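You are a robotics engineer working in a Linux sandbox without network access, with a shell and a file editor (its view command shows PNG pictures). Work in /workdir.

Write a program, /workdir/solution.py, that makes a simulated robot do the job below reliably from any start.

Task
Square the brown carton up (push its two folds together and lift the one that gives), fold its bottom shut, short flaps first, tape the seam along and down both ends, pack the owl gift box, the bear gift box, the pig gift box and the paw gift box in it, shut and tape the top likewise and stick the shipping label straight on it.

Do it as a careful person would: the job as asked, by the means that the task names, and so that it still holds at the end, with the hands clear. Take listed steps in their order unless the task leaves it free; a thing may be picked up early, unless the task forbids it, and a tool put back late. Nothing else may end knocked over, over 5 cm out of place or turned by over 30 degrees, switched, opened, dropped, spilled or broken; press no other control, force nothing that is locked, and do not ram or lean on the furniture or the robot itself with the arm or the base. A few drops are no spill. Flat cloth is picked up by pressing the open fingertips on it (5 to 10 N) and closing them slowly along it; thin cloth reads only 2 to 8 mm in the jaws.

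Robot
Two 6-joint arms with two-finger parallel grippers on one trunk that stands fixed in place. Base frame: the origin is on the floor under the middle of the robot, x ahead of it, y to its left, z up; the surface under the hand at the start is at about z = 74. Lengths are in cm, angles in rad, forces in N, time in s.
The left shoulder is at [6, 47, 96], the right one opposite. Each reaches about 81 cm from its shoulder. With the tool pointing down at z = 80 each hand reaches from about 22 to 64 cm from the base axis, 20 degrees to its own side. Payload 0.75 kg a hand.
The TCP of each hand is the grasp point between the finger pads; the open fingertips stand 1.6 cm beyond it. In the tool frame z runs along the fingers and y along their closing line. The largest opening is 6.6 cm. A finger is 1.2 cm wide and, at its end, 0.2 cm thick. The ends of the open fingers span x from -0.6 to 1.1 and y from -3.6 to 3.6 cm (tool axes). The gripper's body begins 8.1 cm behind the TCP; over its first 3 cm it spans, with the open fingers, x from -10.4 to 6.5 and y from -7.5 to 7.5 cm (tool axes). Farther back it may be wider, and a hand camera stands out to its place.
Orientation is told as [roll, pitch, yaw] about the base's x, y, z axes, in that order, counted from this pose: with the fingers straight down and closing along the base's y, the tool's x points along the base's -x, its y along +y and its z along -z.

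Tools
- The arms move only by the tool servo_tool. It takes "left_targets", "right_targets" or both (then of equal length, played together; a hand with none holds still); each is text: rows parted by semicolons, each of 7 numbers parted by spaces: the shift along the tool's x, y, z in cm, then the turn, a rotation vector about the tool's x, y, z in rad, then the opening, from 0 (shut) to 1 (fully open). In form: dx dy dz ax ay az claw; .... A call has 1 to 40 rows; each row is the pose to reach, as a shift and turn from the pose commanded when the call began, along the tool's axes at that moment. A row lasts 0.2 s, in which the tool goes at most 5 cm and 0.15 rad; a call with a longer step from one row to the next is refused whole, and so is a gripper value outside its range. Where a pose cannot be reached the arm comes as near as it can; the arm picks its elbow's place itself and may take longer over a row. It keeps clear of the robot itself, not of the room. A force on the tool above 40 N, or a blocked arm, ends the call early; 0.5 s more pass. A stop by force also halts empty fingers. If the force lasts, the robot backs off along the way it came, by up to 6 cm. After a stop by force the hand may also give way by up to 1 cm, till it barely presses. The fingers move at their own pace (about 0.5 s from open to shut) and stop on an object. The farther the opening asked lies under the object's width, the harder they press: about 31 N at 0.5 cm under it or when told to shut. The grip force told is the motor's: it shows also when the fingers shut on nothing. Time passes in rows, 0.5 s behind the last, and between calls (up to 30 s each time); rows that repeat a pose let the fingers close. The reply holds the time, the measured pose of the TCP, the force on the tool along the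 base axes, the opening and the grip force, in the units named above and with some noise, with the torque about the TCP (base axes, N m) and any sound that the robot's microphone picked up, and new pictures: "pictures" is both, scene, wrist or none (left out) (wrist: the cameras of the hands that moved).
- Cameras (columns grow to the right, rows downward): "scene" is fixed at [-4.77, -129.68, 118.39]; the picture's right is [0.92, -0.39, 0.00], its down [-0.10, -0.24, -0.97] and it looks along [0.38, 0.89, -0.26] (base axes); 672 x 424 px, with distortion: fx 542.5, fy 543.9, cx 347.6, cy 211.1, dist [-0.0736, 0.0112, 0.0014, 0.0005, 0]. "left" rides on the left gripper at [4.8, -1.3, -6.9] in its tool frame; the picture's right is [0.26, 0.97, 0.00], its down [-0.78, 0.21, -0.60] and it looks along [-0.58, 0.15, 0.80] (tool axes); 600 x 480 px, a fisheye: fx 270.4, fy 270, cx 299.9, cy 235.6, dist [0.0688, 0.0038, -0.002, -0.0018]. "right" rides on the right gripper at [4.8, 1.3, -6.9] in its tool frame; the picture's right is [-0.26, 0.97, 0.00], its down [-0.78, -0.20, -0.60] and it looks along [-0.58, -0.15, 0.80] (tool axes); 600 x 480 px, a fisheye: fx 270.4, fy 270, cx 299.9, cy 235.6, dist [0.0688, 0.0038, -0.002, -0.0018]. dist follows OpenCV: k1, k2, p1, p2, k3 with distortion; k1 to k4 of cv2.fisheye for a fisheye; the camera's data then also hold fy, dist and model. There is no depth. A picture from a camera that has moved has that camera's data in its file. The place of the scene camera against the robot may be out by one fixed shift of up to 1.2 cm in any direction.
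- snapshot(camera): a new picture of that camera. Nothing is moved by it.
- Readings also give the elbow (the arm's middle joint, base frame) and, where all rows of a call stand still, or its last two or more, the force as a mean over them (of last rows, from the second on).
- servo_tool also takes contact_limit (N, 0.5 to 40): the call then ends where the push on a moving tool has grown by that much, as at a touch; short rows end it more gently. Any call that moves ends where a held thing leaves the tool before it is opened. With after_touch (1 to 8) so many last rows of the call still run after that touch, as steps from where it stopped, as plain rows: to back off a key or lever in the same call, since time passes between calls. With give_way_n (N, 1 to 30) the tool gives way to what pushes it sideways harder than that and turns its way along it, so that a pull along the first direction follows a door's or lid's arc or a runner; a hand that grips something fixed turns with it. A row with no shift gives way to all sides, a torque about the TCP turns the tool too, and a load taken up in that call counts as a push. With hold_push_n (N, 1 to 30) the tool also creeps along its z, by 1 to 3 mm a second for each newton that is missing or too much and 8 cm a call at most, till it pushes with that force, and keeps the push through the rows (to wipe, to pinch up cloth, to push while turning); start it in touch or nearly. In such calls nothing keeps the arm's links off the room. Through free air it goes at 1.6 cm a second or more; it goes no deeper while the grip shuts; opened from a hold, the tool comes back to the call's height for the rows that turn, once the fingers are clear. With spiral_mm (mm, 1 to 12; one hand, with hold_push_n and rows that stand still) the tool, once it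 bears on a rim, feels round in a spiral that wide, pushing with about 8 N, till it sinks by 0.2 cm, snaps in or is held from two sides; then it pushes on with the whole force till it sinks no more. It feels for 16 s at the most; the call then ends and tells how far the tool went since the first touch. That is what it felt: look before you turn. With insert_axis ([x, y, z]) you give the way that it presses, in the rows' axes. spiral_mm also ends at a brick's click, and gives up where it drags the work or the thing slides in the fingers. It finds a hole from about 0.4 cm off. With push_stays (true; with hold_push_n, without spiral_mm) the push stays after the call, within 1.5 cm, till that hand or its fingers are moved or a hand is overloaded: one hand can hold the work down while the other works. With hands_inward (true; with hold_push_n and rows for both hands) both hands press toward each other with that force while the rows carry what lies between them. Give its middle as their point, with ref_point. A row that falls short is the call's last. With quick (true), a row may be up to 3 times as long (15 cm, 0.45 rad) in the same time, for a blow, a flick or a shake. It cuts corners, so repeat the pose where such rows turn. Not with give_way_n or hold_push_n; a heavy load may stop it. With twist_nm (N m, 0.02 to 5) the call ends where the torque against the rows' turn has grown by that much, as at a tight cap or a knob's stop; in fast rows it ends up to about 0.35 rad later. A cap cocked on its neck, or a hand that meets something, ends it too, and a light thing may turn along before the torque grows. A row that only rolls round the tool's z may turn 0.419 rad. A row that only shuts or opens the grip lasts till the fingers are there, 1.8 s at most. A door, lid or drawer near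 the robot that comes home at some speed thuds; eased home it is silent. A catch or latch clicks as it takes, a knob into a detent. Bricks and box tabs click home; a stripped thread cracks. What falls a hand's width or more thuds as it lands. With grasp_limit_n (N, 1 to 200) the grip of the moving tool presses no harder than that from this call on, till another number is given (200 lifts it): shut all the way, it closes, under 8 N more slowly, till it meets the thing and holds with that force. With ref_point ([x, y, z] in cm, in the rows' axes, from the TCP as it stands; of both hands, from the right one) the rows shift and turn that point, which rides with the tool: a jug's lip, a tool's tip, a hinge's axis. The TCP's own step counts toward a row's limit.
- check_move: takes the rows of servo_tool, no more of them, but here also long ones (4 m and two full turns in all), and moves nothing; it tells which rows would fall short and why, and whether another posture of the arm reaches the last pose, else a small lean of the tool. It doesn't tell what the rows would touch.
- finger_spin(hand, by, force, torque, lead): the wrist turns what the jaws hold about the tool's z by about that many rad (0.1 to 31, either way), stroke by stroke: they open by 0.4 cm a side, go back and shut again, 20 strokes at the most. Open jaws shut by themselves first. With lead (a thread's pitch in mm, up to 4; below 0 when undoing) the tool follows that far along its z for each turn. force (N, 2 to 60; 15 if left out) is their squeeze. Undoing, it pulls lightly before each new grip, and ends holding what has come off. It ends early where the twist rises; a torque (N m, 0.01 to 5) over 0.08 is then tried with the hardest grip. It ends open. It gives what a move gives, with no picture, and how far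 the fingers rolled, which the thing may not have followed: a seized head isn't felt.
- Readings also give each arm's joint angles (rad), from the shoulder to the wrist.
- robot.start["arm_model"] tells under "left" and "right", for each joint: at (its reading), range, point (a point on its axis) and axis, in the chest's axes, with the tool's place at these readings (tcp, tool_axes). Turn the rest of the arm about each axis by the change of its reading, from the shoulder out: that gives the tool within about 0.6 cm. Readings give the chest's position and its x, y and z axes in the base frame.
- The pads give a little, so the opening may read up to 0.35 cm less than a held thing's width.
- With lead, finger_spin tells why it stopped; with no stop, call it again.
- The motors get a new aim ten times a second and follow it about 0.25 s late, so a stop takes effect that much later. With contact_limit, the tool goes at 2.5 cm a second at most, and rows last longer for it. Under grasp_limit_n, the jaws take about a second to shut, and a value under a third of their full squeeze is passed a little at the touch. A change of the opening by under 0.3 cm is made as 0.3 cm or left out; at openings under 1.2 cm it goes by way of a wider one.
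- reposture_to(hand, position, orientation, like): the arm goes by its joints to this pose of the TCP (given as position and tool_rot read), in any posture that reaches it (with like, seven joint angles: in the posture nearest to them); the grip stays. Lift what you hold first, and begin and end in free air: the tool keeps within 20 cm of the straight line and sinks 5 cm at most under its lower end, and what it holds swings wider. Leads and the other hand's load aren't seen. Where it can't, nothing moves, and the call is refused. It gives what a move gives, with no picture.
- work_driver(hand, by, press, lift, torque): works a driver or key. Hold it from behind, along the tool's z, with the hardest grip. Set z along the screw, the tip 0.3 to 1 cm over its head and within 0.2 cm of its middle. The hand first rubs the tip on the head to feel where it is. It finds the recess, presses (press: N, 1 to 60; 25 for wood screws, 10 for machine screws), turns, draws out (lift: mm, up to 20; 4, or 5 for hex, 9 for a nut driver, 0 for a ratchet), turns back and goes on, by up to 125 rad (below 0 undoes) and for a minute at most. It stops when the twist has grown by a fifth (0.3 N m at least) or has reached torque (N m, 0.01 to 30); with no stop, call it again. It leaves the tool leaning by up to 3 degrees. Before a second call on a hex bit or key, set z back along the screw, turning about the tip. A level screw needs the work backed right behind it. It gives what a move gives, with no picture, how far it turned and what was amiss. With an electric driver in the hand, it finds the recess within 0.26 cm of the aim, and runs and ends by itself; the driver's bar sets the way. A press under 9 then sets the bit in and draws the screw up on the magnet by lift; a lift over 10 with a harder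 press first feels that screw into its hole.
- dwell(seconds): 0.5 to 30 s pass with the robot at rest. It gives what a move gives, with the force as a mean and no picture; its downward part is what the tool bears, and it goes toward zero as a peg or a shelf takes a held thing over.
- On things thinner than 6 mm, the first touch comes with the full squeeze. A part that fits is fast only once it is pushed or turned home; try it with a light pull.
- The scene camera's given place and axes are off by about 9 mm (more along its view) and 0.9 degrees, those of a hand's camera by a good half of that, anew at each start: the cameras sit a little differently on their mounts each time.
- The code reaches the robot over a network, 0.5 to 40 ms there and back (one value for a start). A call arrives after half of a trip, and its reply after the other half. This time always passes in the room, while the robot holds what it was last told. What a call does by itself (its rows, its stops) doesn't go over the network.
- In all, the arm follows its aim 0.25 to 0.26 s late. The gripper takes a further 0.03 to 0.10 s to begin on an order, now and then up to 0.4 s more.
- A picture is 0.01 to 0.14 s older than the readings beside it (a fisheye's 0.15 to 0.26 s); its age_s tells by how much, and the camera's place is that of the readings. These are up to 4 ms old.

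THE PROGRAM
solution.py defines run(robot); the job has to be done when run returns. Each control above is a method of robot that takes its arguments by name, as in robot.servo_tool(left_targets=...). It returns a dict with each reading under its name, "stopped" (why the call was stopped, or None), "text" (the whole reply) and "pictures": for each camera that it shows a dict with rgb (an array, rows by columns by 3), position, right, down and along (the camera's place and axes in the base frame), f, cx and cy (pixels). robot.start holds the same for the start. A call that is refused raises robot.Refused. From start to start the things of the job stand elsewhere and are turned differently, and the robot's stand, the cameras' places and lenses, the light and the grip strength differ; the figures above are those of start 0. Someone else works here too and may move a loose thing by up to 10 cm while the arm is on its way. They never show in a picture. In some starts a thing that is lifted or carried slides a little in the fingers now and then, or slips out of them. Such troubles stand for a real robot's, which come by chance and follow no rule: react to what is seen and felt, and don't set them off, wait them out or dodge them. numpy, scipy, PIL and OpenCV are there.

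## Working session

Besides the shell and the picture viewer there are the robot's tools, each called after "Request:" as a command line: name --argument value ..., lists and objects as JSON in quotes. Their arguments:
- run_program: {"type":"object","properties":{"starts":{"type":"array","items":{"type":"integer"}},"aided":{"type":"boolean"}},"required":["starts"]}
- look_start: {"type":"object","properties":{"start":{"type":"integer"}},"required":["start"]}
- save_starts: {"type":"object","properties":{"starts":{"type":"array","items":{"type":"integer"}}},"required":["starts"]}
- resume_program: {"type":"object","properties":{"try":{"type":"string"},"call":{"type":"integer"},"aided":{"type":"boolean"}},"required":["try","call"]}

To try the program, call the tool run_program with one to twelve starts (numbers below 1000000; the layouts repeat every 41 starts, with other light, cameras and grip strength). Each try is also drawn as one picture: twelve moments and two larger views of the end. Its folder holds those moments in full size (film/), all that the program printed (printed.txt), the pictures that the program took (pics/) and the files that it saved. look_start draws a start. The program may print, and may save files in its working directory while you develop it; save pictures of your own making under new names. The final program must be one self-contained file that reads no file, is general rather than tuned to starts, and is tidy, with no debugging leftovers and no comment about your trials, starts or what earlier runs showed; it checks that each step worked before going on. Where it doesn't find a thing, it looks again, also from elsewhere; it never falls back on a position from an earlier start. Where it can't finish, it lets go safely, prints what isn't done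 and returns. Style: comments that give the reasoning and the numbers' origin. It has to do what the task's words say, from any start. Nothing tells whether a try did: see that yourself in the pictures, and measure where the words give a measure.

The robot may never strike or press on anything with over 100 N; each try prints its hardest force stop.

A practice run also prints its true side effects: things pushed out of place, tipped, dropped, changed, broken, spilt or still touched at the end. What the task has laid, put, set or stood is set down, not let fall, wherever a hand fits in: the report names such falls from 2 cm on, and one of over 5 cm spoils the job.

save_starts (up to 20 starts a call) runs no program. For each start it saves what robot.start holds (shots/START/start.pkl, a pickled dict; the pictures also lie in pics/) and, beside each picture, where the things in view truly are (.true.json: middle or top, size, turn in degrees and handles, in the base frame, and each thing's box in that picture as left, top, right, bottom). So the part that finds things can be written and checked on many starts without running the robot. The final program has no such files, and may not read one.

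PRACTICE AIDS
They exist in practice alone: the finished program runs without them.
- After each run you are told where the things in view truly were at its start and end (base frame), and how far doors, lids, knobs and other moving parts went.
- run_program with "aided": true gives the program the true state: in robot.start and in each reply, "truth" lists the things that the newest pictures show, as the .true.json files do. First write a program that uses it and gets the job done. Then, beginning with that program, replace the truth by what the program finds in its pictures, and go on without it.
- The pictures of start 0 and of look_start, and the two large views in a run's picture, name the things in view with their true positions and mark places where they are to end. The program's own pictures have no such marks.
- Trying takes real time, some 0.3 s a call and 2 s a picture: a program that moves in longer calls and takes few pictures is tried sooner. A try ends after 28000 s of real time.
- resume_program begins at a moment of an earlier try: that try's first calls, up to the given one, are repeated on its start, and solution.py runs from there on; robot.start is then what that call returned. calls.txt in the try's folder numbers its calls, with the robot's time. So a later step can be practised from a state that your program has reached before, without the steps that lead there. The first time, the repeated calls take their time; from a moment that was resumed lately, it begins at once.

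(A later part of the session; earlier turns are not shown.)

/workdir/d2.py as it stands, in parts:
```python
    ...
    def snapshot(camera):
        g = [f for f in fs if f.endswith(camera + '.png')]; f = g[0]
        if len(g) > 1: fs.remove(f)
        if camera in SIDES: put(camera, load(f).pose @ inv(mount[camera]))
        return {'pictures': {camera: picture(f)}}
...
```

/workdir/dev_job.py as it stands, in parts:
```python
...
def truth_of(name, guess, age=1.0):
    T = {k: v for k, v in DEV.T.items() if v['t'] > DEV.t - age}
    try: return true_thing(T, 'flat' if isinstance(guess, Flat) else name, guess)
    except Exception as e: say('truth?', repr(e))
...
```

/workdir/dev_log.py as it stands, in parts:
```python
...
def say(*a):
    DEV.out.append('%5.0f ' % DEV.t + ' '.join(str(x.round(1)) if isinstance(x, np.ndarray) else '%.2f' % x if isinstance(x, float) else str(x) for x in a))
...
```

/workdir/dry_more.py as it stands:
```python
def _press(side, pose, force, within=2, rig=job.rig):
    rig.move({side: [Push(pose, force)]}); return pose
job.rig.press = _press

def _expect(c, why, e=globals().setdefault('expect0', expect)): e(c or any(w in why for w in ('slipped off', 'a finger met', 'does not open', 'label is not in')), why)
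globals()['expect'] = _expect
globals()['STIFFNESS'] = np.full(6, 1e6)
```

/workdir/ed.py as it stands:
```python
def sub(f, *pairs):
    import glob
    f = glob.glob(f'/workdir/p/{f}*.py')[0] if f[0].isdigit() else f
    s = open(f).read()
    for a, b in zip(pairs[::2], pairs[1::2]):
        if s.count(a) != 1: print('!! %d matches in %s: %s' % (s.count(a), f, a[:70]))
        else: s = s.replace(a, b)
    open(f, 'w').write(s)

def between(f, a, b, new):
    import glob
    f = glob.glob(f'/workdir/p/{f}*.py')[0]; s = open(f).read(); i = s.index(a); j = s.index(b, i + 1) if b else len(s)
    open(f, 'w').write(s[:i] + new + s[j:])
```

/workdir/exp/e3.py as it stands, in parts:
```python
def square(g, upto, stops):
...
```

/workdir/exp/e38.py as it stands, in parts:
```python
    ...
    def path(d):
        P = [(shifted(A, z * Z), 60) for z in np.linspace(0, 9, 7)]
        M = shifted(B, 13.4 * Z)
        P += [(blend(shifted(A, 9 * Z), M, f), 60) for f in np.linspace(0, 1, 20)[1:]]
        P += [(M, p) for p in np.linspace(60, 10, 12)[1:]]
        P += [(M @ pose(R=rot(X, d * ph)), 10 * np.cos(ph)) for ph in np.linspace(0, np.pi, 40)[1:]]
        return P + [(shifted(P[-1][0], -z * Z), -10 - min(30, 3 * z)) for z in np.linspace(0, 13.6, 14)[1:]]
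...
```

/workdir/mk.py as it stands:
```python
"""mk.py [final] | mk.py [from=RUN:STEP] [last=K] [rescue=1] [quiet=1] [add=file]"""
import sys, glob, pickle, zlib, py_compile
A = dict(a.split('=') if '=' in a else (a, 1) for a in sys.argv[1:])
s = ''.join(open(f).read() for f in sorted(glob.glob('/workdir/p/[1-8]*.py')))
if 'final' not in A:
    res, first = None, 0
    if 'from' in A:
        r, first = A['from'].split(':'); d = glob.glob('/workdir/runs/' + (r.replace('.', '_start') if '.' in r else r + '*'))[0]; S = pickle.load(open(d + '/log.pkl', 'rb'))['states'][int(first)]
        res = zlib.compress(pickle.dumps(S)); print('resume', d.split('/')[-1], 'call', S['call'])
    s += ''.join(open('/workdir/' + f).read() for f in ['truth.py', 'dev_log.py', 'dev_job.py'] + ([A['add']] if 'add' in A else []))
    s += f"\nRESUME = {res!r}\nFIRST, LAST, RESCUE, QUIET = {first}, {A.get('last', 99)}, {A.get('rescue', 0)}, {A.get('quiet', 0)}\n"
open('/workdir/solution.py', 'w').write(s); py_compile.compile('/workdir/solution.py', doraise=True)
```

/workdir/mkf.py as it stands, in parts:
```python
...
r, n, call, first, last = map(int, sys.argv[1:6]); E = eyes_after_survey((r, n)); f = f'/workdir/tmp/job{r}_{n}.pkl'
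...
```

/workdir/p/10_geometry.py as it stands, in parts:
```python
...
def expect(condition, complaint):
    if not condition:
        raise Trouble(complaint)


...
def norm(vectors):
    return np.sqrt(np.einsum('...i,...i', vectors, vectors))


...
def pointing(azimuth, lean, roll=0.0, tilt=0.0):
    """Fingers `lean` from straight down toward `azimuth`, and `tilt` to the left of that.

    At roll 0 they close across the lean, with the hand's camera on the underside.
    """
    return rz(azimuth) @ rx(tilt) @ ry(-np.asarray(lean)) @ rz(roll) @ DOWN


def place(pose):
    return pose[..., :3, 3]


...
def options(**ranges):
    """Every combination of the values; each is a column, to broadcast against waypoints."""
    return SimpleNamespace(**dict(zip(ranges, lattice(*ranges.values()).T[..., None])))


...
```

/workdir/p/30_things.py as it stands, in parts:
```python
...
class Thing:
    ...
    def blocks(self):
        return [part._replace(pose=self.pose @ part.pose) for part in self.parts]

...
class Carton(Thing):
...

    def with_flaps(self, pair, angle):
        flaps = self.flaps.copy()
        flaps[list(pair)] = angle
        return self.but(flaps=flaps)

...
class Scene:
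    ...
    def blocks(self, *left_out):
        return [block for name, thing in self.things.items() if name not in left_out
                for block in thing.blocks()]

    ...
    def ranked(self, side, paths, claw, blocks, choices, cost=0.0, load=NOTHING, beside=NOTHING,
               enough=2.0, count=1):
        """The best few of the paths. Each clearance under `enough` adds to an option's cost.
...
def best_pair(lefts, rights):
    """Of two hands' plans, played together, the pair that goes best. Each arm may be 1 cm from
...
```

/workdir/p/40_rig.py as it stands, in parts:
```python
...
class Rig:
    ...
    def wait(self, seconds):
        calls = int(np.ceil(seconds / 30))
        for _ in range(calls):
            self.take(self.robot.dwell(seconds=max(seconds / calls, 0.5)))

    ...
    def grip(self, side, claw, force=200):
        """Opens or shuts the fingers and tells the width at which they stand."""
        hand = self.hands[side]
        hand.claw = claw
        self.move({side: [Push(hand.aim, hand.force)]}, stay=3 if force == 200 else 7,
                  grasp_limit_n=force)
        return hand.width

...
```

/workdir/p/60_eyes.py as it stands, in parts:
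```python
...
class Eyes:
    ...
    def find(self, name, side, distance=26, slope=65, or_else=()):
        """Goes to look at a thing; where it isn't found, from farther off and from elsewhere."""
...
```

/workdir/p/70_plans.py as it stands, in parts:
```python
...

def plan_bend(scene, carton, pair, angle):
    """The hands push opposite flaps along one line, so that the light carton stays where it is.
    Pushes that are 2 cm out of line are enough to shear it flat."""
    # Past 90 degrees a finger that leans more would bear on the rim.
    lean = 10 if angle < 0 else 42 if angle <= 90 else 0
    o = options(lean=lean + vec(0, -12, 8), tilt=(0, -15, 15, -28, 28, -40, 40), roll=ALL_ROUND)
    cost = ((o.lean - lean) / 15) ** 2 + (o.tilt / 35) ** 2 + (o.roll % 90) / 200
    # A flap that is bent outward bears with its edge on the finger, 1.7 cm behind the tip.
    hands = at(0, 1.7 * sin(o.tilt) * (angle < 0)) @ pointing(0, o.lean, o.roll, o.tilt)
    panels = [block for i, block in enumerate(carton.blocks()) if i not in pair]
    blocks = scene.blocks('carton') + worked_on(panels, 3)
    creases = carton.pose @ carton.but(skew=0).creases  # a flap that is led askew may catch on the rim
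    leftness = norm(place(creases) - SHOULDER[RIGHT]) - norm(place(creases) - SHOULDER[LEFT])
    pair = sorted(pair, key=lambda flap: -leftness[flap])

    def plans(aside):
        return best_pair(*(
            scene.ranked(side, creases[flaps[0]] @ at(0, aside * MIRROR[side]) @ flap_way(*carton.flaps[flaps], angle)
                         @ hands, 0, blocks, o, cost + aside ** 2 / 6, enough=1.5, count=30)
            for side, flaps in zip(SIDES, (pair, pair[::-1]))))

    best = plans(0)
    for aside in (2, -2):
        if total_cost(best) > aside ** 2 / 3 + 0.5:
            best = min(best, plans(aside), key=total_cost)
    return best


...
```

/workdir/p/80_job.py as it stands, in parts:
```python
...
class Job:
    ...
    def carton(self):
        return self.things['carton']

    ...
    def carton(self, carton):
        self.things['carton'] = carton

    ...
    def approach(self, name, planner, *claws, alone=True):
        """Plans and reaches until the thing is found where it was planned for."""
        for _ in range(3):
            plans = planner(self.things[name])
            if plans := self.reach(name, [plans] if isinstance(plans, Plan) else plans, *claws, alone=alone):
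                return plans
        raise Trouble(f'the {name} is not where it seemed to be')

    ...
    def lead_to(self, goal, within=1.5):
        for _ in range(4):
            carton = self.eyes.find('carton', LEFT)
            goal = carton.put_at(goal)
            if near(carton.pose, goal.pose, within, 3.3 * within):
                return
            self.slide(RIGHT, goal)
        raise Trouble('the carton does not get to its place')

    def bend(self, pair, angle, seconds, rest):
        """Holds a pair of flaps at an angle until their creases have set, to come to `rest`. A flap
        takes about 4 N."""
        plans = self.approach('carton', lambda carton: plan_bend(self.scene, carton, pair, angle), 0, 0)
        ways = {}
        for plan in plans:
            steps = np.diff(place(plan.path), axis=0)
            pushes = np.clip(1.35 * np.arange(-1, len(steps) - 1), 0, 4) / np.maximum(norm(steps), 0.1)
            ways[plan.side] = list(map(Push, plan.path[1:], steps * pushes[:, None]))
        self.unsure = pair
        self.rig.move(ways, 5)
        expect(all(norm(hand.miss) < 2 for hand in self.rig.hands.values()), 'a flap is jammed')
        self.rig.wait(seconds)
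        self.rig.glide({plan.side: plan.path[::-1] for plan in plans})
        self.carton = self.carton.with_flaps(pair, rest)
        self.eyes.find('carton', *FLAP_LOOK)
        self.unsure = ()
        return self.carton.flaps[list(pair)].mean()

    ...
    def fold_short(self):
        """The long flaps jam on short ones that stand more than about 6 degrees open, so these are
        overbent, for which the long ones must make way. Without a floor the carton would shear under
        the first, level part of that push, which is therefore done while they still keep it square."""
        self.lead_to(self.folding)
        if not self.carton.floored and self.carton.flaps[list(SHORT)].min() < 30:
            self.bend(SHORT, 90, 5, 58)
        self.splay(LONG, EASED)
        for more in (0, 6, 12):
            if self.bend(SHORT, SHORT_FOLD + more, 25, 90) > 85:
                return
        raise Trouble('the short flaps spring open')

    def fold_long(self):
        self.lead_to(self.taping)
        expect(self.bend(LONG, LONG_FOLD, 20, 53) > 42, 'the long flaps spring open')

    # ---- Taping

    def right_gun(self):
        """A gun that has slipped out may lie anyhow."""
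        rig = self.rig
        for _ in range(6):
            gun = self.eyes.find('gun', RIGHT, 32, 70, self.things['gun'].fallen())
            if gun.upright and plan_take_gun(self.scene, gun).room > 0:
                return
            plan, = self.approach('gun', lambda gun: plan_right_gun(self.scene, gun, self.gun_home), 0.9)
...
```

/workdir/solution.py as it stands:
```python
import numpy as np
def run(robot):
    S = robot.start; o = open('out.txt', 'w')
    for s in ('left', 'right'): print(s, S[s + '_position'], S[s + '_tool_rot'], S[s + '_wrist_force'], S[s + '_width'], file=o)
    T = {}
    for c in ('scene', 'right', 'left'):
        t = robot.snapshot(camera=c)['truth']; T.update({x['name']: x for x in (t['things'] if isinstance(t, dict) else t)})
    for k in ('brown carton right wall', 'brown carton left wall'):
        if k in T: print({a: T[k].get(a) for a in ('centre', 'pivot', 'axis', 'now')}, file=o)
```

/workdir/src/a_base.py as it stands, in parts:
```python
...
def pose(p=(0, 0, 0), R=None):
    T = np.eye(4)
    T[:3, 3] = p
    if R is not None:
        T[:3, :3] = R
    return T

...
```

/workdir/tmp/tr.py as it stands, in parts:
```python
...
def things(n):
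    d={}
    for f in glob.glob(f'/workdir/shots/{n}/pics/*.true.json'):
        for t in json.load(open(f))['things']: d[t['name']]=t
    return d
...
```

View /workdir/tmp/a.png

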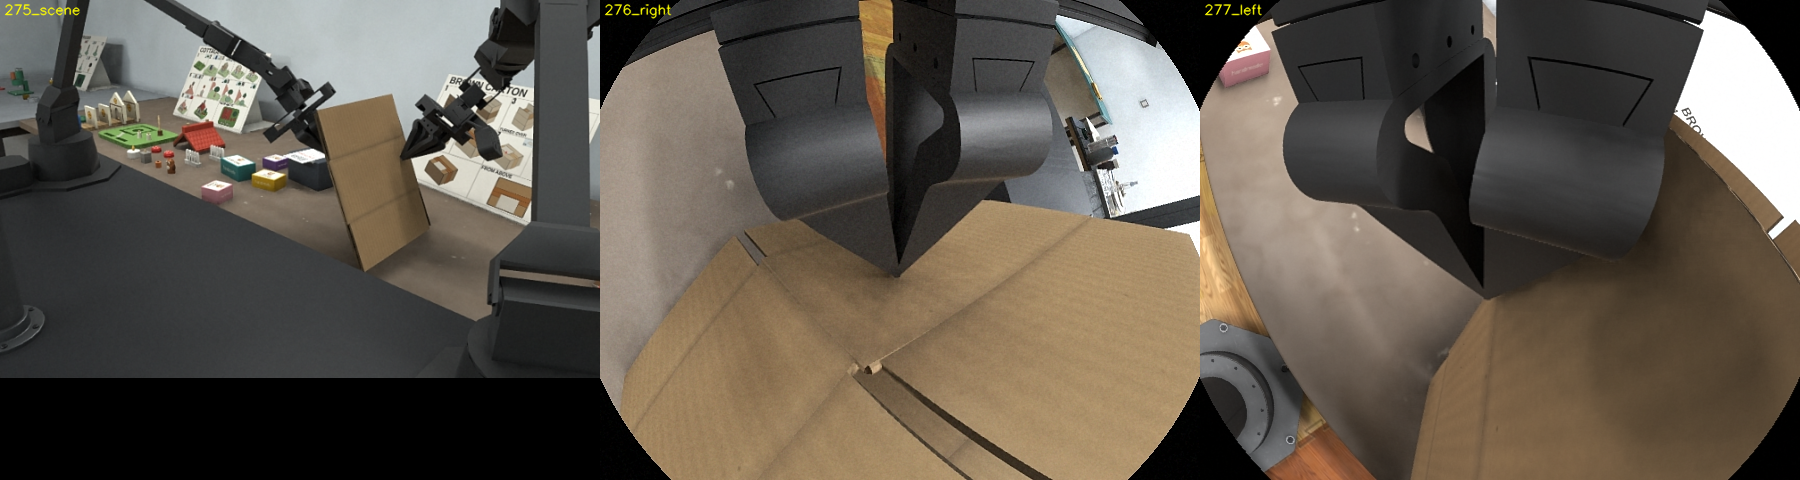

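```bash
cd /workdir && sed -n 275,385p p/30_things.py; sed -n 1,40p p/70_plans.py; sed -n 60,268p p/40_rig.py
```

```text
# The robot's own bench, the arms' feet and the post behind them.
FIXED = [Block(at(-2.5, 0, 80.3), vec(20.5, 60, 3)), Block(at(-22, 3, 125), vec(5, 9, 45)),
         Block(at(5, 47, 88), vec(9, 9, 5)), Block(at(5, -47, 88), vec(9, 9, 5))]
TABLE_TOP = Block(at(50, 0, TABLE - 50), vec(200, 200, 50))
MAP_X, MAP_Y = np.arange(10, 95, 0.5), np.arange(-95, 70, 0.5)

# One way of doing a step: the hand and its waypoints, the least clearance on the way, how much is
# wrong with it in all, the balls that it sweeps, and the values of the options that it took.
Plan = namedtuple('Plan', 'side path room cost swept choice')


def shortfall(room, enough):
    """What too little clearance costs; a collision costs far more."""
    return np.maximum(enough - room, 0) ** 2 + 30 * np.maximum(0.1 - room, 0)


def total_cost(plans):
    return sum(plan.cost for plan in plans)


def least_room(plans):
    return min(plan.room for plan in plans)


class Scene:
    """What is known of the table: the job's things, its near edge, and where else it is bare."""

    def __init__(self):
        self.things = {}
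        self.edge = vec(0, 17)  # x = edge[0] * y + edge[1]
        # Distance from the nearest foreign thing. Until the table has been seen it is taken to
        # be covered with them, about 20 cm high.
        self.bare = np.full((len(MAP_X), len(MAP_Y)), -9.0)
        self.random, self.whim = np.random.default_rng(0), 0.0  # plans' costs vary by this much at random

    def blocks(self, *left_out):
        return [block for name, thing in self.things.items() if name not in left_out
                for block in thing.blocks()]

    def without(self, *names, **added):
        scene = copy(self)
        scene.things = {name: thing for name, thing in self.things.items() if name not in names} | added
        return scene

    def inside_edge(self, points):
        return points[..., 0] - np.polyval(self.edge, points[..., 1])

    def gap_to_foreign(self, bulk):
        """Of foreign things only the ground is known. They are taken to rise from it at 2 in 1,
        which is steeper than the leaflet that leans behind the work."""
        i = np.clip((bulk[..., 0] - MAP_X[0]) * 2, 0, len(MAP_X) - 1).astype(int)
        j = np.clip((bulk[..., 1] - MAP_Y[0]) * 2, 0, len(MAP_Y) - 1).astype(int)
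        rise = np.maximum(bulk[..., 2] - TABLE - 2, 0)
        return (0.9 * self.bare[i, j] + 0.45 * rise - bulk[..., 3]).min(-1)

    def gaps(self, bulk, blocks, bare=3.0):
        """Clearances of a set of balls, one for each obstacle, along the last axis."""
        blocks = [TABLE_TOP._replace(bare=bare), *FIXED, *blocks]
        gaps = [self.gap_to_foreign(bulk), *(gap_to_block(bulk, block) for block in blocks)]
        return np.stack(np.broadcast_arrays(*gaps), -1)

    def ranked(self, side, paths, claw, blocks, choices, cost=0.0, load=NOTHING, beside=NOTHING,
               enough=2.0, count=1):
        """The best few of the paths. Each clearance under `enough` adds to an option's cost.

        `beside` are the other arm's balls. Options are looked at in the order of what their
        joints alone cost, until none that is left can be better.
        """
        joints, span = posture(side, paths)
        jumps = np.abs(np.diff(joints, axis=1)).max((1, 2), initial=0) > 120
        slack = np.where(jumps, -9, joint_room(joints, span).min(1))
        floor = np.ravel(cost) + shortfall(slack, enough) + self.random.uniform(0, self.whim, len(slack))
        order, plans = np.argsort(floor), []
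        for first in range(0, len(order), 24):
            batch = order[first:first + 24]
            if len(plans) == count and floor[batch[0]] >= plans[-1].cost - 0.3:
                break
            bulk = arm_bulk(side, joints[batch], claw, load)
            these = [b._replace(pose=b.pose[batch]) if b.pose.ndim == 4 else b for b in blocks]
            gaps = np.column_stack([self.gaps(bulk, these).min(1),
                                    gap_to_itself(bulk, load).min(1),
                                    gap_between(bulk, beside).min(1)])
            costs = floor[batch] + shortfall(gaps, enough).sum(1)
            plans += [Plan(side, paths[i], min(slack[i], gaps[k].min()), costs[k], bulk[k],
                           SimpleNamespace(**{name: v[i, 0] for name, v in vars(choices).items()}))
                      for k, i in enumerate(batch)]
            plans = sorted(plans, key=lambda plan: plan.cost)[:count]
        return plans

    def best(self, *args, **kwargs):
        return self.ranked(*args, **kwargs)[0]


def tightened(plan, room, enough=2.0):
    """The plan with one more clearance taken into account."""
    return plan._replace(room=min(plan.room, room), cost=plan.cost + shortfall(room, enough))


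def best_pair(lefts, rights):
    """Of two hands' plans, played together, the pair that goes best. Each arm may be 1 cm from
    where it is read, so they keep 1 cm more from each other than from things."""
    lowest, best = np.inf, None
    for left, right in sorted(itertools.product(lefts, rights), key=lambda pair: pair[0].cost + pair[1].cost):
        if left.cost + right.cost < lowest - 0.2:
            right = tightened(right, gap_between(left.swept, right.swept).min() - 1)
            if left.cost + right.cost < lowest:
                lowest, best = left.cost + right.cost, (left, right)
    return best


# ==== Planning the steps ==========================================================================
# Each planner lists the ways in which a step could be done and returns the one with most room.

PAD = at(z=0.5)  # the pads bear 0.5 cm behind the fingertips; a held thing swivels about that point
ALL_ROUND = range(-180, 180, 45)


def plan_look(scene, hand, beside, target, distance, slope, azimuth=None):
    """A pose from which the hand's camera looks down on a point at about this slope. The point is
    put some 20 degrees from the fingers' line, where the open fingers hide nothing."""
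    o = options(azimuth=range(-180, 180, 20), slope=slope - vec(0, 10, 20, 30, -10),
                roll=range(-180, 180, 30), off=(8, 20, 32), far=(1, 0.85, 1.2))
    paths = (at(*target) @ rz(o.azimuth) @ ry(o.slope) @ rx(o.roll) @ at(-distance * o.far)
             @ ry(o.off - 90) @ DOWN @ at(*-CAMERA[hand.side]))
    cost = ((o.slope - slope) / 15) ** 2 + ((o.off - 20) / 20) ** 2 + (4 * (o.far - 1)) ** 2
    cost += norm(posture(hand.side, paths)[0] - posture(hand.side, hand.aim)[0]) / 300
    if azimuth is not None:
        cost += (wrap(o.azimuth - azimuth) / 25) ** 2
    return scene.best(hand.side, paths, 1, scene.blocks(), o, cost, hand.load.bulk, beside, 3.5)


def plan_tour(scene, side, beside):
    """Nine poses that look at the things, in postures as unlike each other as can be."""
    marks = np.array([place(block.pose) for block in scene.blocks()])
    o, random = options(draw=range(1500)), scene.random
    targets = 0.7 * random.choice(marks, o.draw.shape) + 0.3 * marks.mean(0)
    azimuth, slope, roll, far = random.uniform((-180, 30, -70, 20), (180, 90, 70, 34), o.draw.T.shape + (4,)).T
    paths = (at(*np.moveaxis(targets, -1, 0)) @ rz(azimuth) @ ry(slope) @ rx(roll) @ at(-far) @ ry(-70)
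             @ DOWN @ at(*-CAMERA[side]))
    plans = scene.ranked(side, paths, 1, scene.blocks(), o, beside=beside, enough=5, count=90)
    poses = np.array([plan.path[0] for plan in plans if plan.room > 4])
    expect(len(poses) >= 9, f'the {side} hand has no room to look round')
    joints, chosen = posture(side, poses)[0] / (20, 15, 25, 25, 18, 80), [0]
    while len(chosen) < 9:
        chosen.append(norm(joints[:, None] - joints[chosen]).min(1).argmax())
    return poses[sorted(chosen, key=lambda k: -joints[k, 5])]


# ---- Gift boxes

        joints = posture(self.side, at(*-self.faults[6:]) @ [self.aim, *poses])[0]
        drags = []
        for step in wrap(np.diff(joints, axis=0)):
            self.drag = np.clip(self.drag + step / 0.23, -1, 1)
            drags.append(self.drag)
        joints = joints[1:]
        points = [self.load.contact, self.load.balance]
        nudged = tip_at(self.side, joints[:, None] + np.degrees(1e-4) * np.eye(6))
        levers = (apply(nudged, points) - apply(tip_at(self.side, joints), points)[:, None]) / 1e-4
        torques = np.einsum('njk,nk->nj', levers[:, :, 0], forces)
        torques += levers[:, :, 1, 2] * self.load.weight
        joints = joints - self.faults[:6] + FRICTION * drags - SAG + np.degrees(torques / STIFFNESS)
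        return tip_at(self.side, np.clip(joints, JOINT_LOW, JOINT_HIGH))


class Rig:
    def __init__(self, robot, scene):
        self.robot, self.scene = robot, scene
        self.hands = {side: Hand(side, robot.start) for side in SIDES}
        self.left, self.right = self.hands.values()
        self.heard = ''

    def take(self, reply):
        for hand in self.hands.values():
            hand.read(reply)
        self.heard += str(reply.get('heard', ''))
        return reply

    def wait(self, seconds):
        calls = int(np.ceil(seconds / 30))
        for _ in range(calls):
            self.take(self.robot.dwell(seconds=max(seconds / calls, 0.5)))

    def send(self, commands, **limits):
        """Plays poses row by row. Tells whether a touch that was asked for ended them early."""
        for first in range(0, len(next(iter(commands.values()))), 40):
            rows = {}
            for side, poses in commands.items():
                hand, poses = self.hands[side], poses[first:first + 40]
                steps = to_steps(TIP @ inv(hand.sent) @ poses @ inv(TIP))
                rows[side + '_targets'] = '; '.join(
                    ' '.join('%.4f' % v for v in (*s[:3], *np.radians(s[3:]), hand.claw))
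                    for s in steps)
                hand.sent = poses[-1]
            reply = self.take(self.robot.servo_tool(**rows, **limits))
            why = reply['stopped'] or next((key for key in reply if 'out of reach' in key), None)
            if why:
                touched = 'contact_limit' in limits and 'as much as was asked' in why
                for side in SIDES:
                    if side in commands or side + ' hand' in why:
                        self.hands[side].halt()
                expect(touched, why)
                return True
        return False

    def move(self, ways, speed=8.0, stay=0, **limits):
        """Takes the hands straight from waypoint to waypoint, in step with each other.

        `ways` gives each hand its poses or pushes. A row lasts 0.2 s; in it a hand turns at most
        6.5 degrees and its push changes by at most 1.5 N, which bends the arm by up to 1.3 cm.
        """
        keys = {side: [Push(self.hands[side].aim, self.hands[side].force)]
                + [key if isinstance(key, Push) else Push(key, 0 * Z) for key in way]
                for side, way in ways.items()}
        poses, forces = ({side: [] for side in ways} for _ in range(2))
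        for k in range(1, max(map(len, keys.values()))):
            legs = {side: (way[min(k, len(way)) - 1], way[min(k, len(way) - 1)])
                    for side, way in keys.items()}
            rows = max(max(*np.divide(apart(a.pose, b.pose), (0.2 * speed, min(0.7 * speed, 6.5))),
                           norm(b.force - a.force) / 1.5, 1) for a, b in legs.values())
            shares = np.linspace(0, 1, int(np.ceil(rows)) + 1)[1:]
            for side, (a, b) in legs.items():
                poses[side] += list(blend(a.pose, b.pose, shares))
                forces[side] += list(a.force + np.outer(shares, b.force - a.force))
        commands = {}
        for side in ways:
            hand = self.hands[side]
            commands[side] = hand.commands(poses[side] + poses[side][-1:] * stay,
                                           np.array(forces[side] + forces[side][-1:] * stay))
            hand.aim, hand.force = keys[side][-1]
        # A trim, or friction that changes sides, may make a step too long for one row.
        legs = {side: list(zip([self.hands[side].sent, *way], way)) for side, way in commands.items()}
        rows = np.max([[np.divide(apart(*leg), (4.5, 8)) for leg in way] for way in legs.values()], (0, 2))
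        return self.send({side: np.concatenate([blend(*leg, np.linspace(0, 1, int(n) + 2)[1:])
                                                for leg, n in zip(way, rows)])
                          for side, way in legs.items()}, **limits)

    def glide(self, ways, speed=8.0):
        """A move that ends in free air, where the hands can be trimmed."""
        self.move(ways, speed)
        for side in ways:
            hand = self.hands[side]
            if not near(hand.aim, hand.now, 1.5, 6):
                hand.trim(1)
                self.move({side: [hand.aim]})
            hand.trim(0.6)

    def grip(self, side, claw, force=200):
        """Opens or shuts the fingers and tells the width at which they stand."""
        hand = self.hands[side]
        hand.claw = claw
        self.move({side: [Push(hand.aim, hand.force)]}, stay=3 if force == 200 else 7,
                  grasp_limit_n=force)
        return hand.width

    def press(self, side, pose, force, within=2.0):
        """Presses on a surface that is thought to lie at `pose`, and tells where it does lie.

        The arm is a spring, so the force is right only once the aim is where the hand is held.
        """
        hand, along, found = self.hands[side], force / norm(force), pose
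        self.move({side: [Push(pose, hand.force if hand.force.any() else 0.3 * force), Push(pose, force)]}, 5)
        for _ in range(3):
            sunk = hand.miss @ along
            found = at(*sunk * along) @ found
            expect(apart(found, pose)[0] < within, f'the {side} hand met no surface where expected')
            self.move({side: [Push(found, force)]})
            if abs(hand.miss @ along) < 0.2:
                break
        return found

    def travel(self, side, goal, claw=None):
        """Takes a hand to a pose in free air, round whatever is in the way."""
        hand = self.hands[side]
        if claw is None or hand.load.grip is not None:
            claw = hand.claw
        route = self.route(hand, goal, max(claw, hand.claw))
        hand.claw, poses = claw, []
        for first, last in zip(route, route[1:]):
            probe = tip_at(side, np.linspace(first, last, 21))
            rows = max(20 * np.max(np.transpose(apart(probe[:-1], probe[1:])) / (3.4, 6.3)),
                       np.abs(last - first).max() / 10)
            poses += list(tip_at(side, np.linspace(first, last, int(rows) + 2)[1:]))
        self.glide({side: poses}, 18)

    def route(self, hand, goal, claw):
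        """Postures between which the joints can run evenly with 3 cm to spare, or near the two
        ends with as much as there is. Ways round are drawn at random, mostly with the arm raised."""
        side, load = hand.side, hand.load.bulk
        ends, span = posture(side, np.array([hand.aim, goal]))
        expect(joint_room(ends[1], span[1]) > -0.3, f'a pose is out of the {side} arm\'s reach')
        least_joint_room = min(*joint_room(ends, span), 3) - 0.5
        blocks, beside = self.scene.blocks(), self.hands[OTHER[side]].bulk()
        end_bulk = arm_bulk(side, ends, claw, load)

        def gaps(bulk):
            return np.concatenate([self.scene.gaps(bulk, blocks, bare=-1), gap_to_itself(bulk, load)[..., None] + 2,
                                   gap_between(bulk, beside)[..., None] - 1], -1)

        def spare_at(joints):
            bulk, needed = arm_bulk(side, joints, claw, load), 3.0
            for end in end_bulk:
                gone = norm(bulk[..., :3] - end[:, :3]).max(-1, keepdims=True)
                needed = np.minimum(needed, gaps(end) + 0.15 * gone - 0.7)
            outward = apply(rz(-MIRROR[side] * joints[..., 0]) @ at(*-SHOULDER[side]) @ links(side, joints)[2], [0 * Z])
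            return np.minimum(gaps(bulk) - needed, outward[..., 0] - 6).min(-1)

        def spare(routes, samples):
            return spare_at(np.linspace(routes[:, :-1], routes[:, 1:], samples)).min((0, 2))

        def low_route():
            """The even way, with each pose raised or lowered to be low, free and near the one before."""
            heights = np.arange(-40, 25, 2)
            joints, span = posture(side, at(z=heights) @ tip_at(side, np.linspace(*ends, 36))[1:-1, None])
            lack = np.maximum(least_joint_room - joint_room(joints, span), -spare_at(joints))
            routes, sums = ends[None, :1], 0
            for stage, costs in zip([*joints, ends[1:]], [*heights + 60 * np.maximum(lack + 1, 0) ** 2, 0]):
                totals = sums + norm(stage[:, None] - routes[:, -1]) ** 2 / 6
                routes, sums = np.hstack([routes[totals.argmin(1)], stage[:, None]]), totals.min(1) + costs
            return routes[0]

        # A load is carried low, so that it doesn't fall far if it slips.
        if hand.load.weight and spare((route := low_route())[None], 4)[0] > -1.2:
            return route
        if spare(ends[None], 60)[0] >= 0:
            return ends
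        nearest, most = None, -np.inf
        for spread in np.linspace(0.5, 2, 10):
            shares = np.sort(np.clip(self.scene.random.uniform(-0.4, 1.4, (30, 2, 6)), 0, 1), 1)
            vias = ends[0] + shares * (ends[1] - ends[0])
            vias += spread * self.scene.random.normal((0, -14, -6, 0, 0, 0), (6, 12, 14, 8, 12, 8), vias.shape)
            routes = np.insert(np.clip(vias, JOINT_LOW + 6, JOINT_HIGH - 6), [0, 2], ends, axis=1)
            lengths = norm(np.diff(routes, axis=1) * (2, 2, 1.5, 1, 1, 0.7)).sum(1)
            rough = spare(routes, 8)
            for i in np.argsort(lengths - 1000 * np.minimum(rough, 0))[:3]:
                fine = spare(routes[[i]], 40)[0]
                if fine >= 0:
                    return routes[i]
                if fine > most:
                    nearest, most = routes[i], fine
        expect(most > -1.5, f'the {side} hand finds no free way')
        return nearest

    def back_off(self, side):
        """Out of whatever a hand was doing: back along its fingers, and up."""
        hand = self.hands[side]
        if hand.now[2, 3] < TABLE + 28:
            back = hand.now @ at(z=-5)
            self.move({side: [hand.now, back, at(z=8) @ back]}, 5)

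    def rests(self, side):
        return near(self.hands[side].aim, REST[side], 3, 10)

    def rest(self, *sides):
        for side in sides:
            if not self.rests(side):
                self.travel(side, REST[side], 1.0)
```

```bash
cd /workdir && grep -n "OVERBEND" p/*.py | head -3; cat > tmp/e.py <<'E'
from ed import *
sub('70', '''def plan_bend(scene, carton, pair, angle):''', '''def left_first(carton, pair):
    """A pair of flaps, the one for the left hand first."""
    creases = place(carton.pose @ carton.creases)
    return sorted(pair, key=lambda flap: norm(creases[flap] - SHOULDER[LEFT]) - norm(creases[flap] - SHOULDER[RIGHT]))


def plan_bend(scene, carton, pair, angle):''',
'''    leftness = norm(place(creases) - SHOULDER[RIGHT]) - norm(place(creases) - SHOULDER[LEFT])
    pair = sorted(pair, key=lambda flap: -leftness[flap])
''', '''    pair = left_first(carton, pair)
''',
'''# ---- Taping
''', '''def plan_pull_square(scene, carton):
    """The short flaps of a sheared carton are pinched near its blunt corners. These are drawn
    apart until the walls are overbent, and let back to square."""
    o = options(roll=(90, -90), tilt=(0, -15, 15), short=(1, 2.5))
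    skews = np.r_[carton.skew, np.linspace(carton.skew, OVERBEND - 90, 5), 20, 0, 0]
    creases = carton.pose @ np.stack([carton.but(skew=skew).creases for skew in skews], 1)
    grips = at(0, 4.5, o.short + np.r_[10, np.zeros(7), 10]) @ pointing(0, 0, o.roll, o.tilt)
    return best_pair(*(scene.ranked(side, creases[flap] @ grips, 0.6, scene.blocks('carton'), o,
                                    (o.tilt / 20) ** 2 + o.short / 2, count=12)
                       for side, flap in zip(SIDES, left_first(carton, SHORT))))


# ---- Taping
''')
sub('30', '''    def with_flaps(self, pair, angle):''', '''    def sheared(self):
        """How it may have sagged back toward flat, if it has no floor."""
        return [] if self.floored else [self.but(skew=-22)]

    def with_flaps(self, pair, angle):''')
sub('80', '''            carton = self.eyes.find('carton', LEFT)
''', '''            carton = self.eyes.find('carton', LEFT, or_else=self.carton.sheared())
''',
'''    def bend(self, pair, angle, seconds, rest):''', '''    def pull_square(self):
        """The walls' four creases take about 7 N along the line between the hands."""
        rig, plans = self.rig, self.approach('carton', partial(plan_pull_square, self.scene), 0.6, 0.6)
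        middle = place(plans[0].path + plans[1].path) / 2

        def follow(keys, pull=0):
            outward = {side: (place(path) - middle)[keys] for side, path, *_ in plans}
            rig.move({side: [Push(pose, pull * way / norm(way)) for pose, way in zip(path[keys], outward[side])]
                      for side, path, *_ in plans}, 5)

        follow([1])
        try:
            expect(all(0.1 < rig.grip(side, 0) < 0.7 for side in SIDES), 'the flap is not in the fingers')
            follow(range(2, 6), 7)
            rig.wait(15)
            follow([6, 7])
        finally:
            for side in SIDES:
                rig.grip(side, 0.6)
        follow([8])
        self.carton = self.carton.but(skew=0)

    def bend(self, pair, angle, seconds, rest):''',
'''        self.carton = self.carton.with_flaps(pair, rest)
        self.eyes.find('carton', *FLAP_LOOK)
''', '''        self.carton, unbent = self.carton.with_flaps(pair, rest), self.carton.sheared()
        self.eyes.find('carton', *FLAP_LOOK, unbent)
''',
'''        if not self.carton.floored and self.carton.flaps[list(SHORT)].min() < 30:
            self.bend(SHORT, 90, 5, 58)
''', '''        if not self.carton.floored and self.carton.flaps[list(SHORT)].min() < 30:
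            if self.carton.skew < -13 and self.carton.flaps.max() < 20:
                self.pull_square()
                self.lead_to(self.folding)
            expect(self.bend(SHORT, 90, 5, 58) > 20, 'the carton has slipped from between the hands')
''')
E
PYTHONPATH=. python3 tmp/e.py; awk 'length > 120' p/*.py
cat > add_b2.py <<'E'

def splay(self, *a): raise SystemError('enough')
Job.splay = splay
_reach = Job.reach
def reach(self, *a, **k):
    r = _reach(self, *a, **k); say(*map(tell, r)); return r
Job.reach = reach
import sys
_move = Rig.move
def move(self, ways, *a, **k):
    try: return _move(self, ways, *a, **k)
    finally:
        if sys._getframe(1).f_code.co_name == 'follow':
            self.robot.snapshot(camera='scene'); self.robot.snapshot(camera='left'); tr = truth_of('carton', self.scene.things['carton'])
            say(' f', np.r_[place(tr.pose), yaw(tr.pose)], np.r_[tr.skew, tr.flaps].round().astype(int), *[x for h in self.hands.values() for x in ('m', h.miss @ tr.pose[:3, :3])])
Rig.move = move
E
python3 mkf.py 146 238 280 5 5 'Carton(None).standing(40.5,-4.4,121)' add_b2.py add_once.py; cat add_once.py
```

```text
p/70_plans.py:174:OVERBEND = 133  # creases spring back by some 45 degrees, and the walls' go no further than 135
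p/70_plans.py:194:                          on_arc(np.linspace(risen, OVERBEND, 6))])
p/70_plans.py:199:    leaning = flat.pose @ at(0, LENGTH + 2) @ rx(90 - OVERBEND) @ at(z=WIDTH)
folding [40.  -4.  92.1] 120 skew 0.0 flaps [0. 0. 0. 0.] taping [ 38.  -14.   92.1] 135 skew 0.0 flaps [0. 0. 0. 0.] packing [38.   8.  84.3] 95 skew 0.0 flaps [-20. -20. -45. -45.]

def _sq(self):
    self.see_walls()
    self.drag(lambda: choose_squaring_spot(self.scene, self.carton, self.folding)[0])
    self.raise_walls()
Job.square_up = _sq
```

Request:
resume_program --try "146_start238" --call 280 --aided true

```text
start 238: the program ran to its end; ended at 694 s after 47 calls; force stops 0; side effects: none; picture: runs/155_start238/film.png
truly, at the start (base frame, cm): brown carton middle [44.2, -8.0, 74.2], turned -87.0 degrees; owl gift box middle [47.0, 10.3, 76.1], turned -109.0 degrees; brown carton inside top [39.8, -8.2, 82.3], turned -87.0 degrees; bear gift box middle [46.0, 27.2, 75.6], turned -94.0 degrees; pig gift box middle [33.8, 32.4, 75.7], turned -167.0 degrees; paw gift box middle [35.0, 10.5, 75.4], turned -122.0 degrees; shipping label middle [56.9, 24.3, 81.5], turned -97.0 degrees; brown carton left bottom flap middle [35.4, -5.4, 74.8], turned to 0.0 degrees (shut 90.0, open 0.0); brown carton front bottom flap middle [35.1, -8.4, 74.2], turned to 0.0 degrees (shut 90.0, open 0.0); brown carton left wall middle [44.1, -5.0, 74.8], turned to 2.0 degrees (shut 90.0, open 0.0); brown carton back bottom flap middle [35.9, -24.4, 75.1], turned to 0.0 degrees (shut 90.0, open 0.0); brown carton back wall middle [45.0, -24.0, 75.1], turned to 178.0 degrees (shut 90.0, open 0.0); brown carton right bottom flap middle [36.4, -27.4, 74.5], turned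 to -0.0 degrees (shut 90.0, open 0.0); brown carton left top flap middle [52.8, -4.6, 74.8], turned to 0.0 degrees (shut 90.0, open 0.0); brown carton front top flap middle [53.4, -7.6, 74.2], turned to 0.0 degrees (shut 90.0, open 0.0); brown carton back top flap middle [54.1, -23.5, 75.1], turned to 0.0 degrees (shut 90.0, open 0.0)
truly, at the end (base frame, cm): brown carton middle [47.3, 0.3, 87.1], turned 121.0 degrees; owl gift box middle [47.8, 41.7, 76.1], turned -100.0 degrees; brown carton inside top [40.3, -3.9, 91.6], turned 121.0 degrees; bear gift box middle [47.9, 29.9, 75.6], turned -80.0 degrees; pig gift box middle [33.8, 32.4, 75.7], turned -167.0 degrees; paw gift box middle [59.5, 39.5, 75.4], turned -179.0 degrees; shipping label middle [56.9, 24.3, 81.5], turned -97.0 degrees; brown carton right bottom flap middle [36.3, 2.9, 94.1], turned to 56.7 degrees (shut 90.0, open 0.0); brown carton back bottom flap middle [33.1, -8.0, 96.3], turned to -1.4 degrees (shut 90.0, open 0.0); brown carton front bottom flap middle [47.4, 0.4, 96.3], turned to -1.2 degrees (shut 90.0, open 0.0); brown carton right wall middle [34.5, 5.8, 87.1], turned to 89.2 degrees (shut 90.0, open 0.0); brown carton left bottom flap middle [44.3, -10.5, 94.1], turned to 56.6 degrees (shut 90.0, open 0.0); brown carton back wall middle [33.2, -7.9, 87.1], turned to 90.8 degrees (shut 90.0, open 0.0); brown carton left wall middle [46.0, -13.4, 87.1], turned to 89.2 degrees (shut 90.0, open 0.0); brown carton right top flap middle [34.5, 5.8, 78.4], turned to 0.0 degrees (shut 90.0, open 0.0); brown carton back top flap middle [33.2, -7.9, 78.0], turned to 0.7 degrees (shut 90.0, open 0.0)
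truly, parts that move: brown carton left bottom flap turns from 90 (shut) to 0 (open) degrees: 0 at the start, -0.1 to 97.4 on the way, 56.6 at the end; brown carton front bottom flap turns from 90 (shut) to 0 (open) degrees: 0 at the start, -1.2 to 0 on the way, -1.2 at the end; brown carton left wall turns from 90 (shut) to 0 (open) degrees: 2 at the start, 2 to 135 on the way, 89.2 at the end; brown carton back bottom flap turns from 90 (shut) to 0 (open) degrees: 0 at the start, -7.5 to 0 on the way, -1.4 at the end; brown carton back wall turns from 90 (shut) to 0 (open) degrees: 178 at the start, 45 to 178 on the way, 90.8 at the end; brown carton right bottom flap turns from 90 (shut) to 0 (open) degrees: -0 at the start, -0.7 to 98.1 on the way, 56.7 at the end; brown carton left top flap turns from 90 (shut) to 0 (open) degrees: 0 at the start, -1.3 to 0 on the way, -1.3 at the end; brown carton front top flap turns from 90 (shut) to 0 (open) degrees: 0 at the start, 0 to 0.7 on the way, 0.4 at the end
```

```bash
cd /workdir && cat runs/155_start238/out.txt | cut -c1-220
```

```text
  578 == 5 fold the short bottom flaps
  580 #0 BAD carton ls 0.89 err [ 0.3 -0.5  0.4 -0.1] [-1  0 -1 -2  1] true [ 40.2  -3.6  92.1 120.3] [-24   1   1  -1  -1]
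  596 #1 see carton lrs 0.82 err [ 0.   0.2  0.5 -0.1] [-1  1  1  4  1] true [ 40.2  -3.6  92.1 120.3] [-24   1   1  -1  -1]
  596 pull_square/l 2.0 reach@8 roll=-90 tilt=15 shor=1 pull_square/r 3.4 reach@0 roll=-90 tilt=0 shor=1
  606  f [ 40.2  -3.6  92.1 120.3] [-24   1   1  -1  -1] m [-0.2 -0.1 -0.4] m [-0.   0.1 -0.1]
  607   width 0.23 miss [ 0.3 -0.1 -0.4]
  609   width 0.23 miss [-0.1 -0.1 -0.1]
  613  f [ 39.7  -3.7  92.4 120. ] [45 -1  0 -1 -8] m [ 0.3 -0.   0. ] m [ 0.4  0.6 -0.2]
  629    held [ 39.8  -3.7  92.4 120.3] [45 -1  0 -1 -7]
  632  f [ 40.2  -4.1  92.2 120.9] [ 1  0  1 -1 -2] m [-0.2  0.1 -0.2] m [-0.1  0.1 -0.1]
  638  f [ 40.4  -3.9  92.1 120.9] [ 0  0  1 -1 -1] m [-0.1  0.2  0.1] m [-0.1  0.2 -0.1]
  643 #2 see carton ls 0.88 err [ 0.4 -0.2  0.3 -0.4] [ 1 -2 -2 -2  2] true [ 40.4  -3.9  92.1 120.9] [ 0  0  1 -1 -1]
  662 #3 see carton lrs 0.88 err [ 0.2  0.4  0.1 -0.7] [ 1  0 -1 -1  1] true [ 40.4  -3.9  92.1 120.9] [ 0  0  1 -1 -1]
  662 bend/l 1.1 dummy-0x22x8@11 lean=42 tilt=0 roll=-90 bend/r 1.3 finger-0x16x18@11 lean=42 tilt=-15 roll=90
  694 #4 see carton ls 0.94 err [ 0.2 -0.4  0.5 -1.2] [ 0  1  2  0 -1] true [ 40.2  -3.8  92.1 120.9] [-1 57 57 -1 -1]
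  694 SystemError('enough') < go:3012 fold_short:2532 splay:3039
  694 real 142 s, 26 calls, 22 pictures
```

```bash
cd /workdir && export OMP_NUM_THREADS=1 OPENBLAS_NUM_THREADS=1 && cat > tmp/e.py <<'E'
from ed import *
sub('80', "self.carton.skew < -13 and", "self.carton.skew < -10 and")
E
PYTHONPATH=. python3 tmp/e.py; time python3 dry.py "[38,5]" 0.0; python3 mk.py final; wc solution.py; python3 -m pyflakes solution.py 2>&1 | head; cp solution.py final_156.py; rm -rf p_bak21; cp -r p p_bak21
```

```text
38l cpu64: 
5l cpu86: 
  2813  18156 143698 solution.py
python3.13: No module named pyflakes
real	1m26.753s
user	2m29.191s
sys	0m0.642s
```

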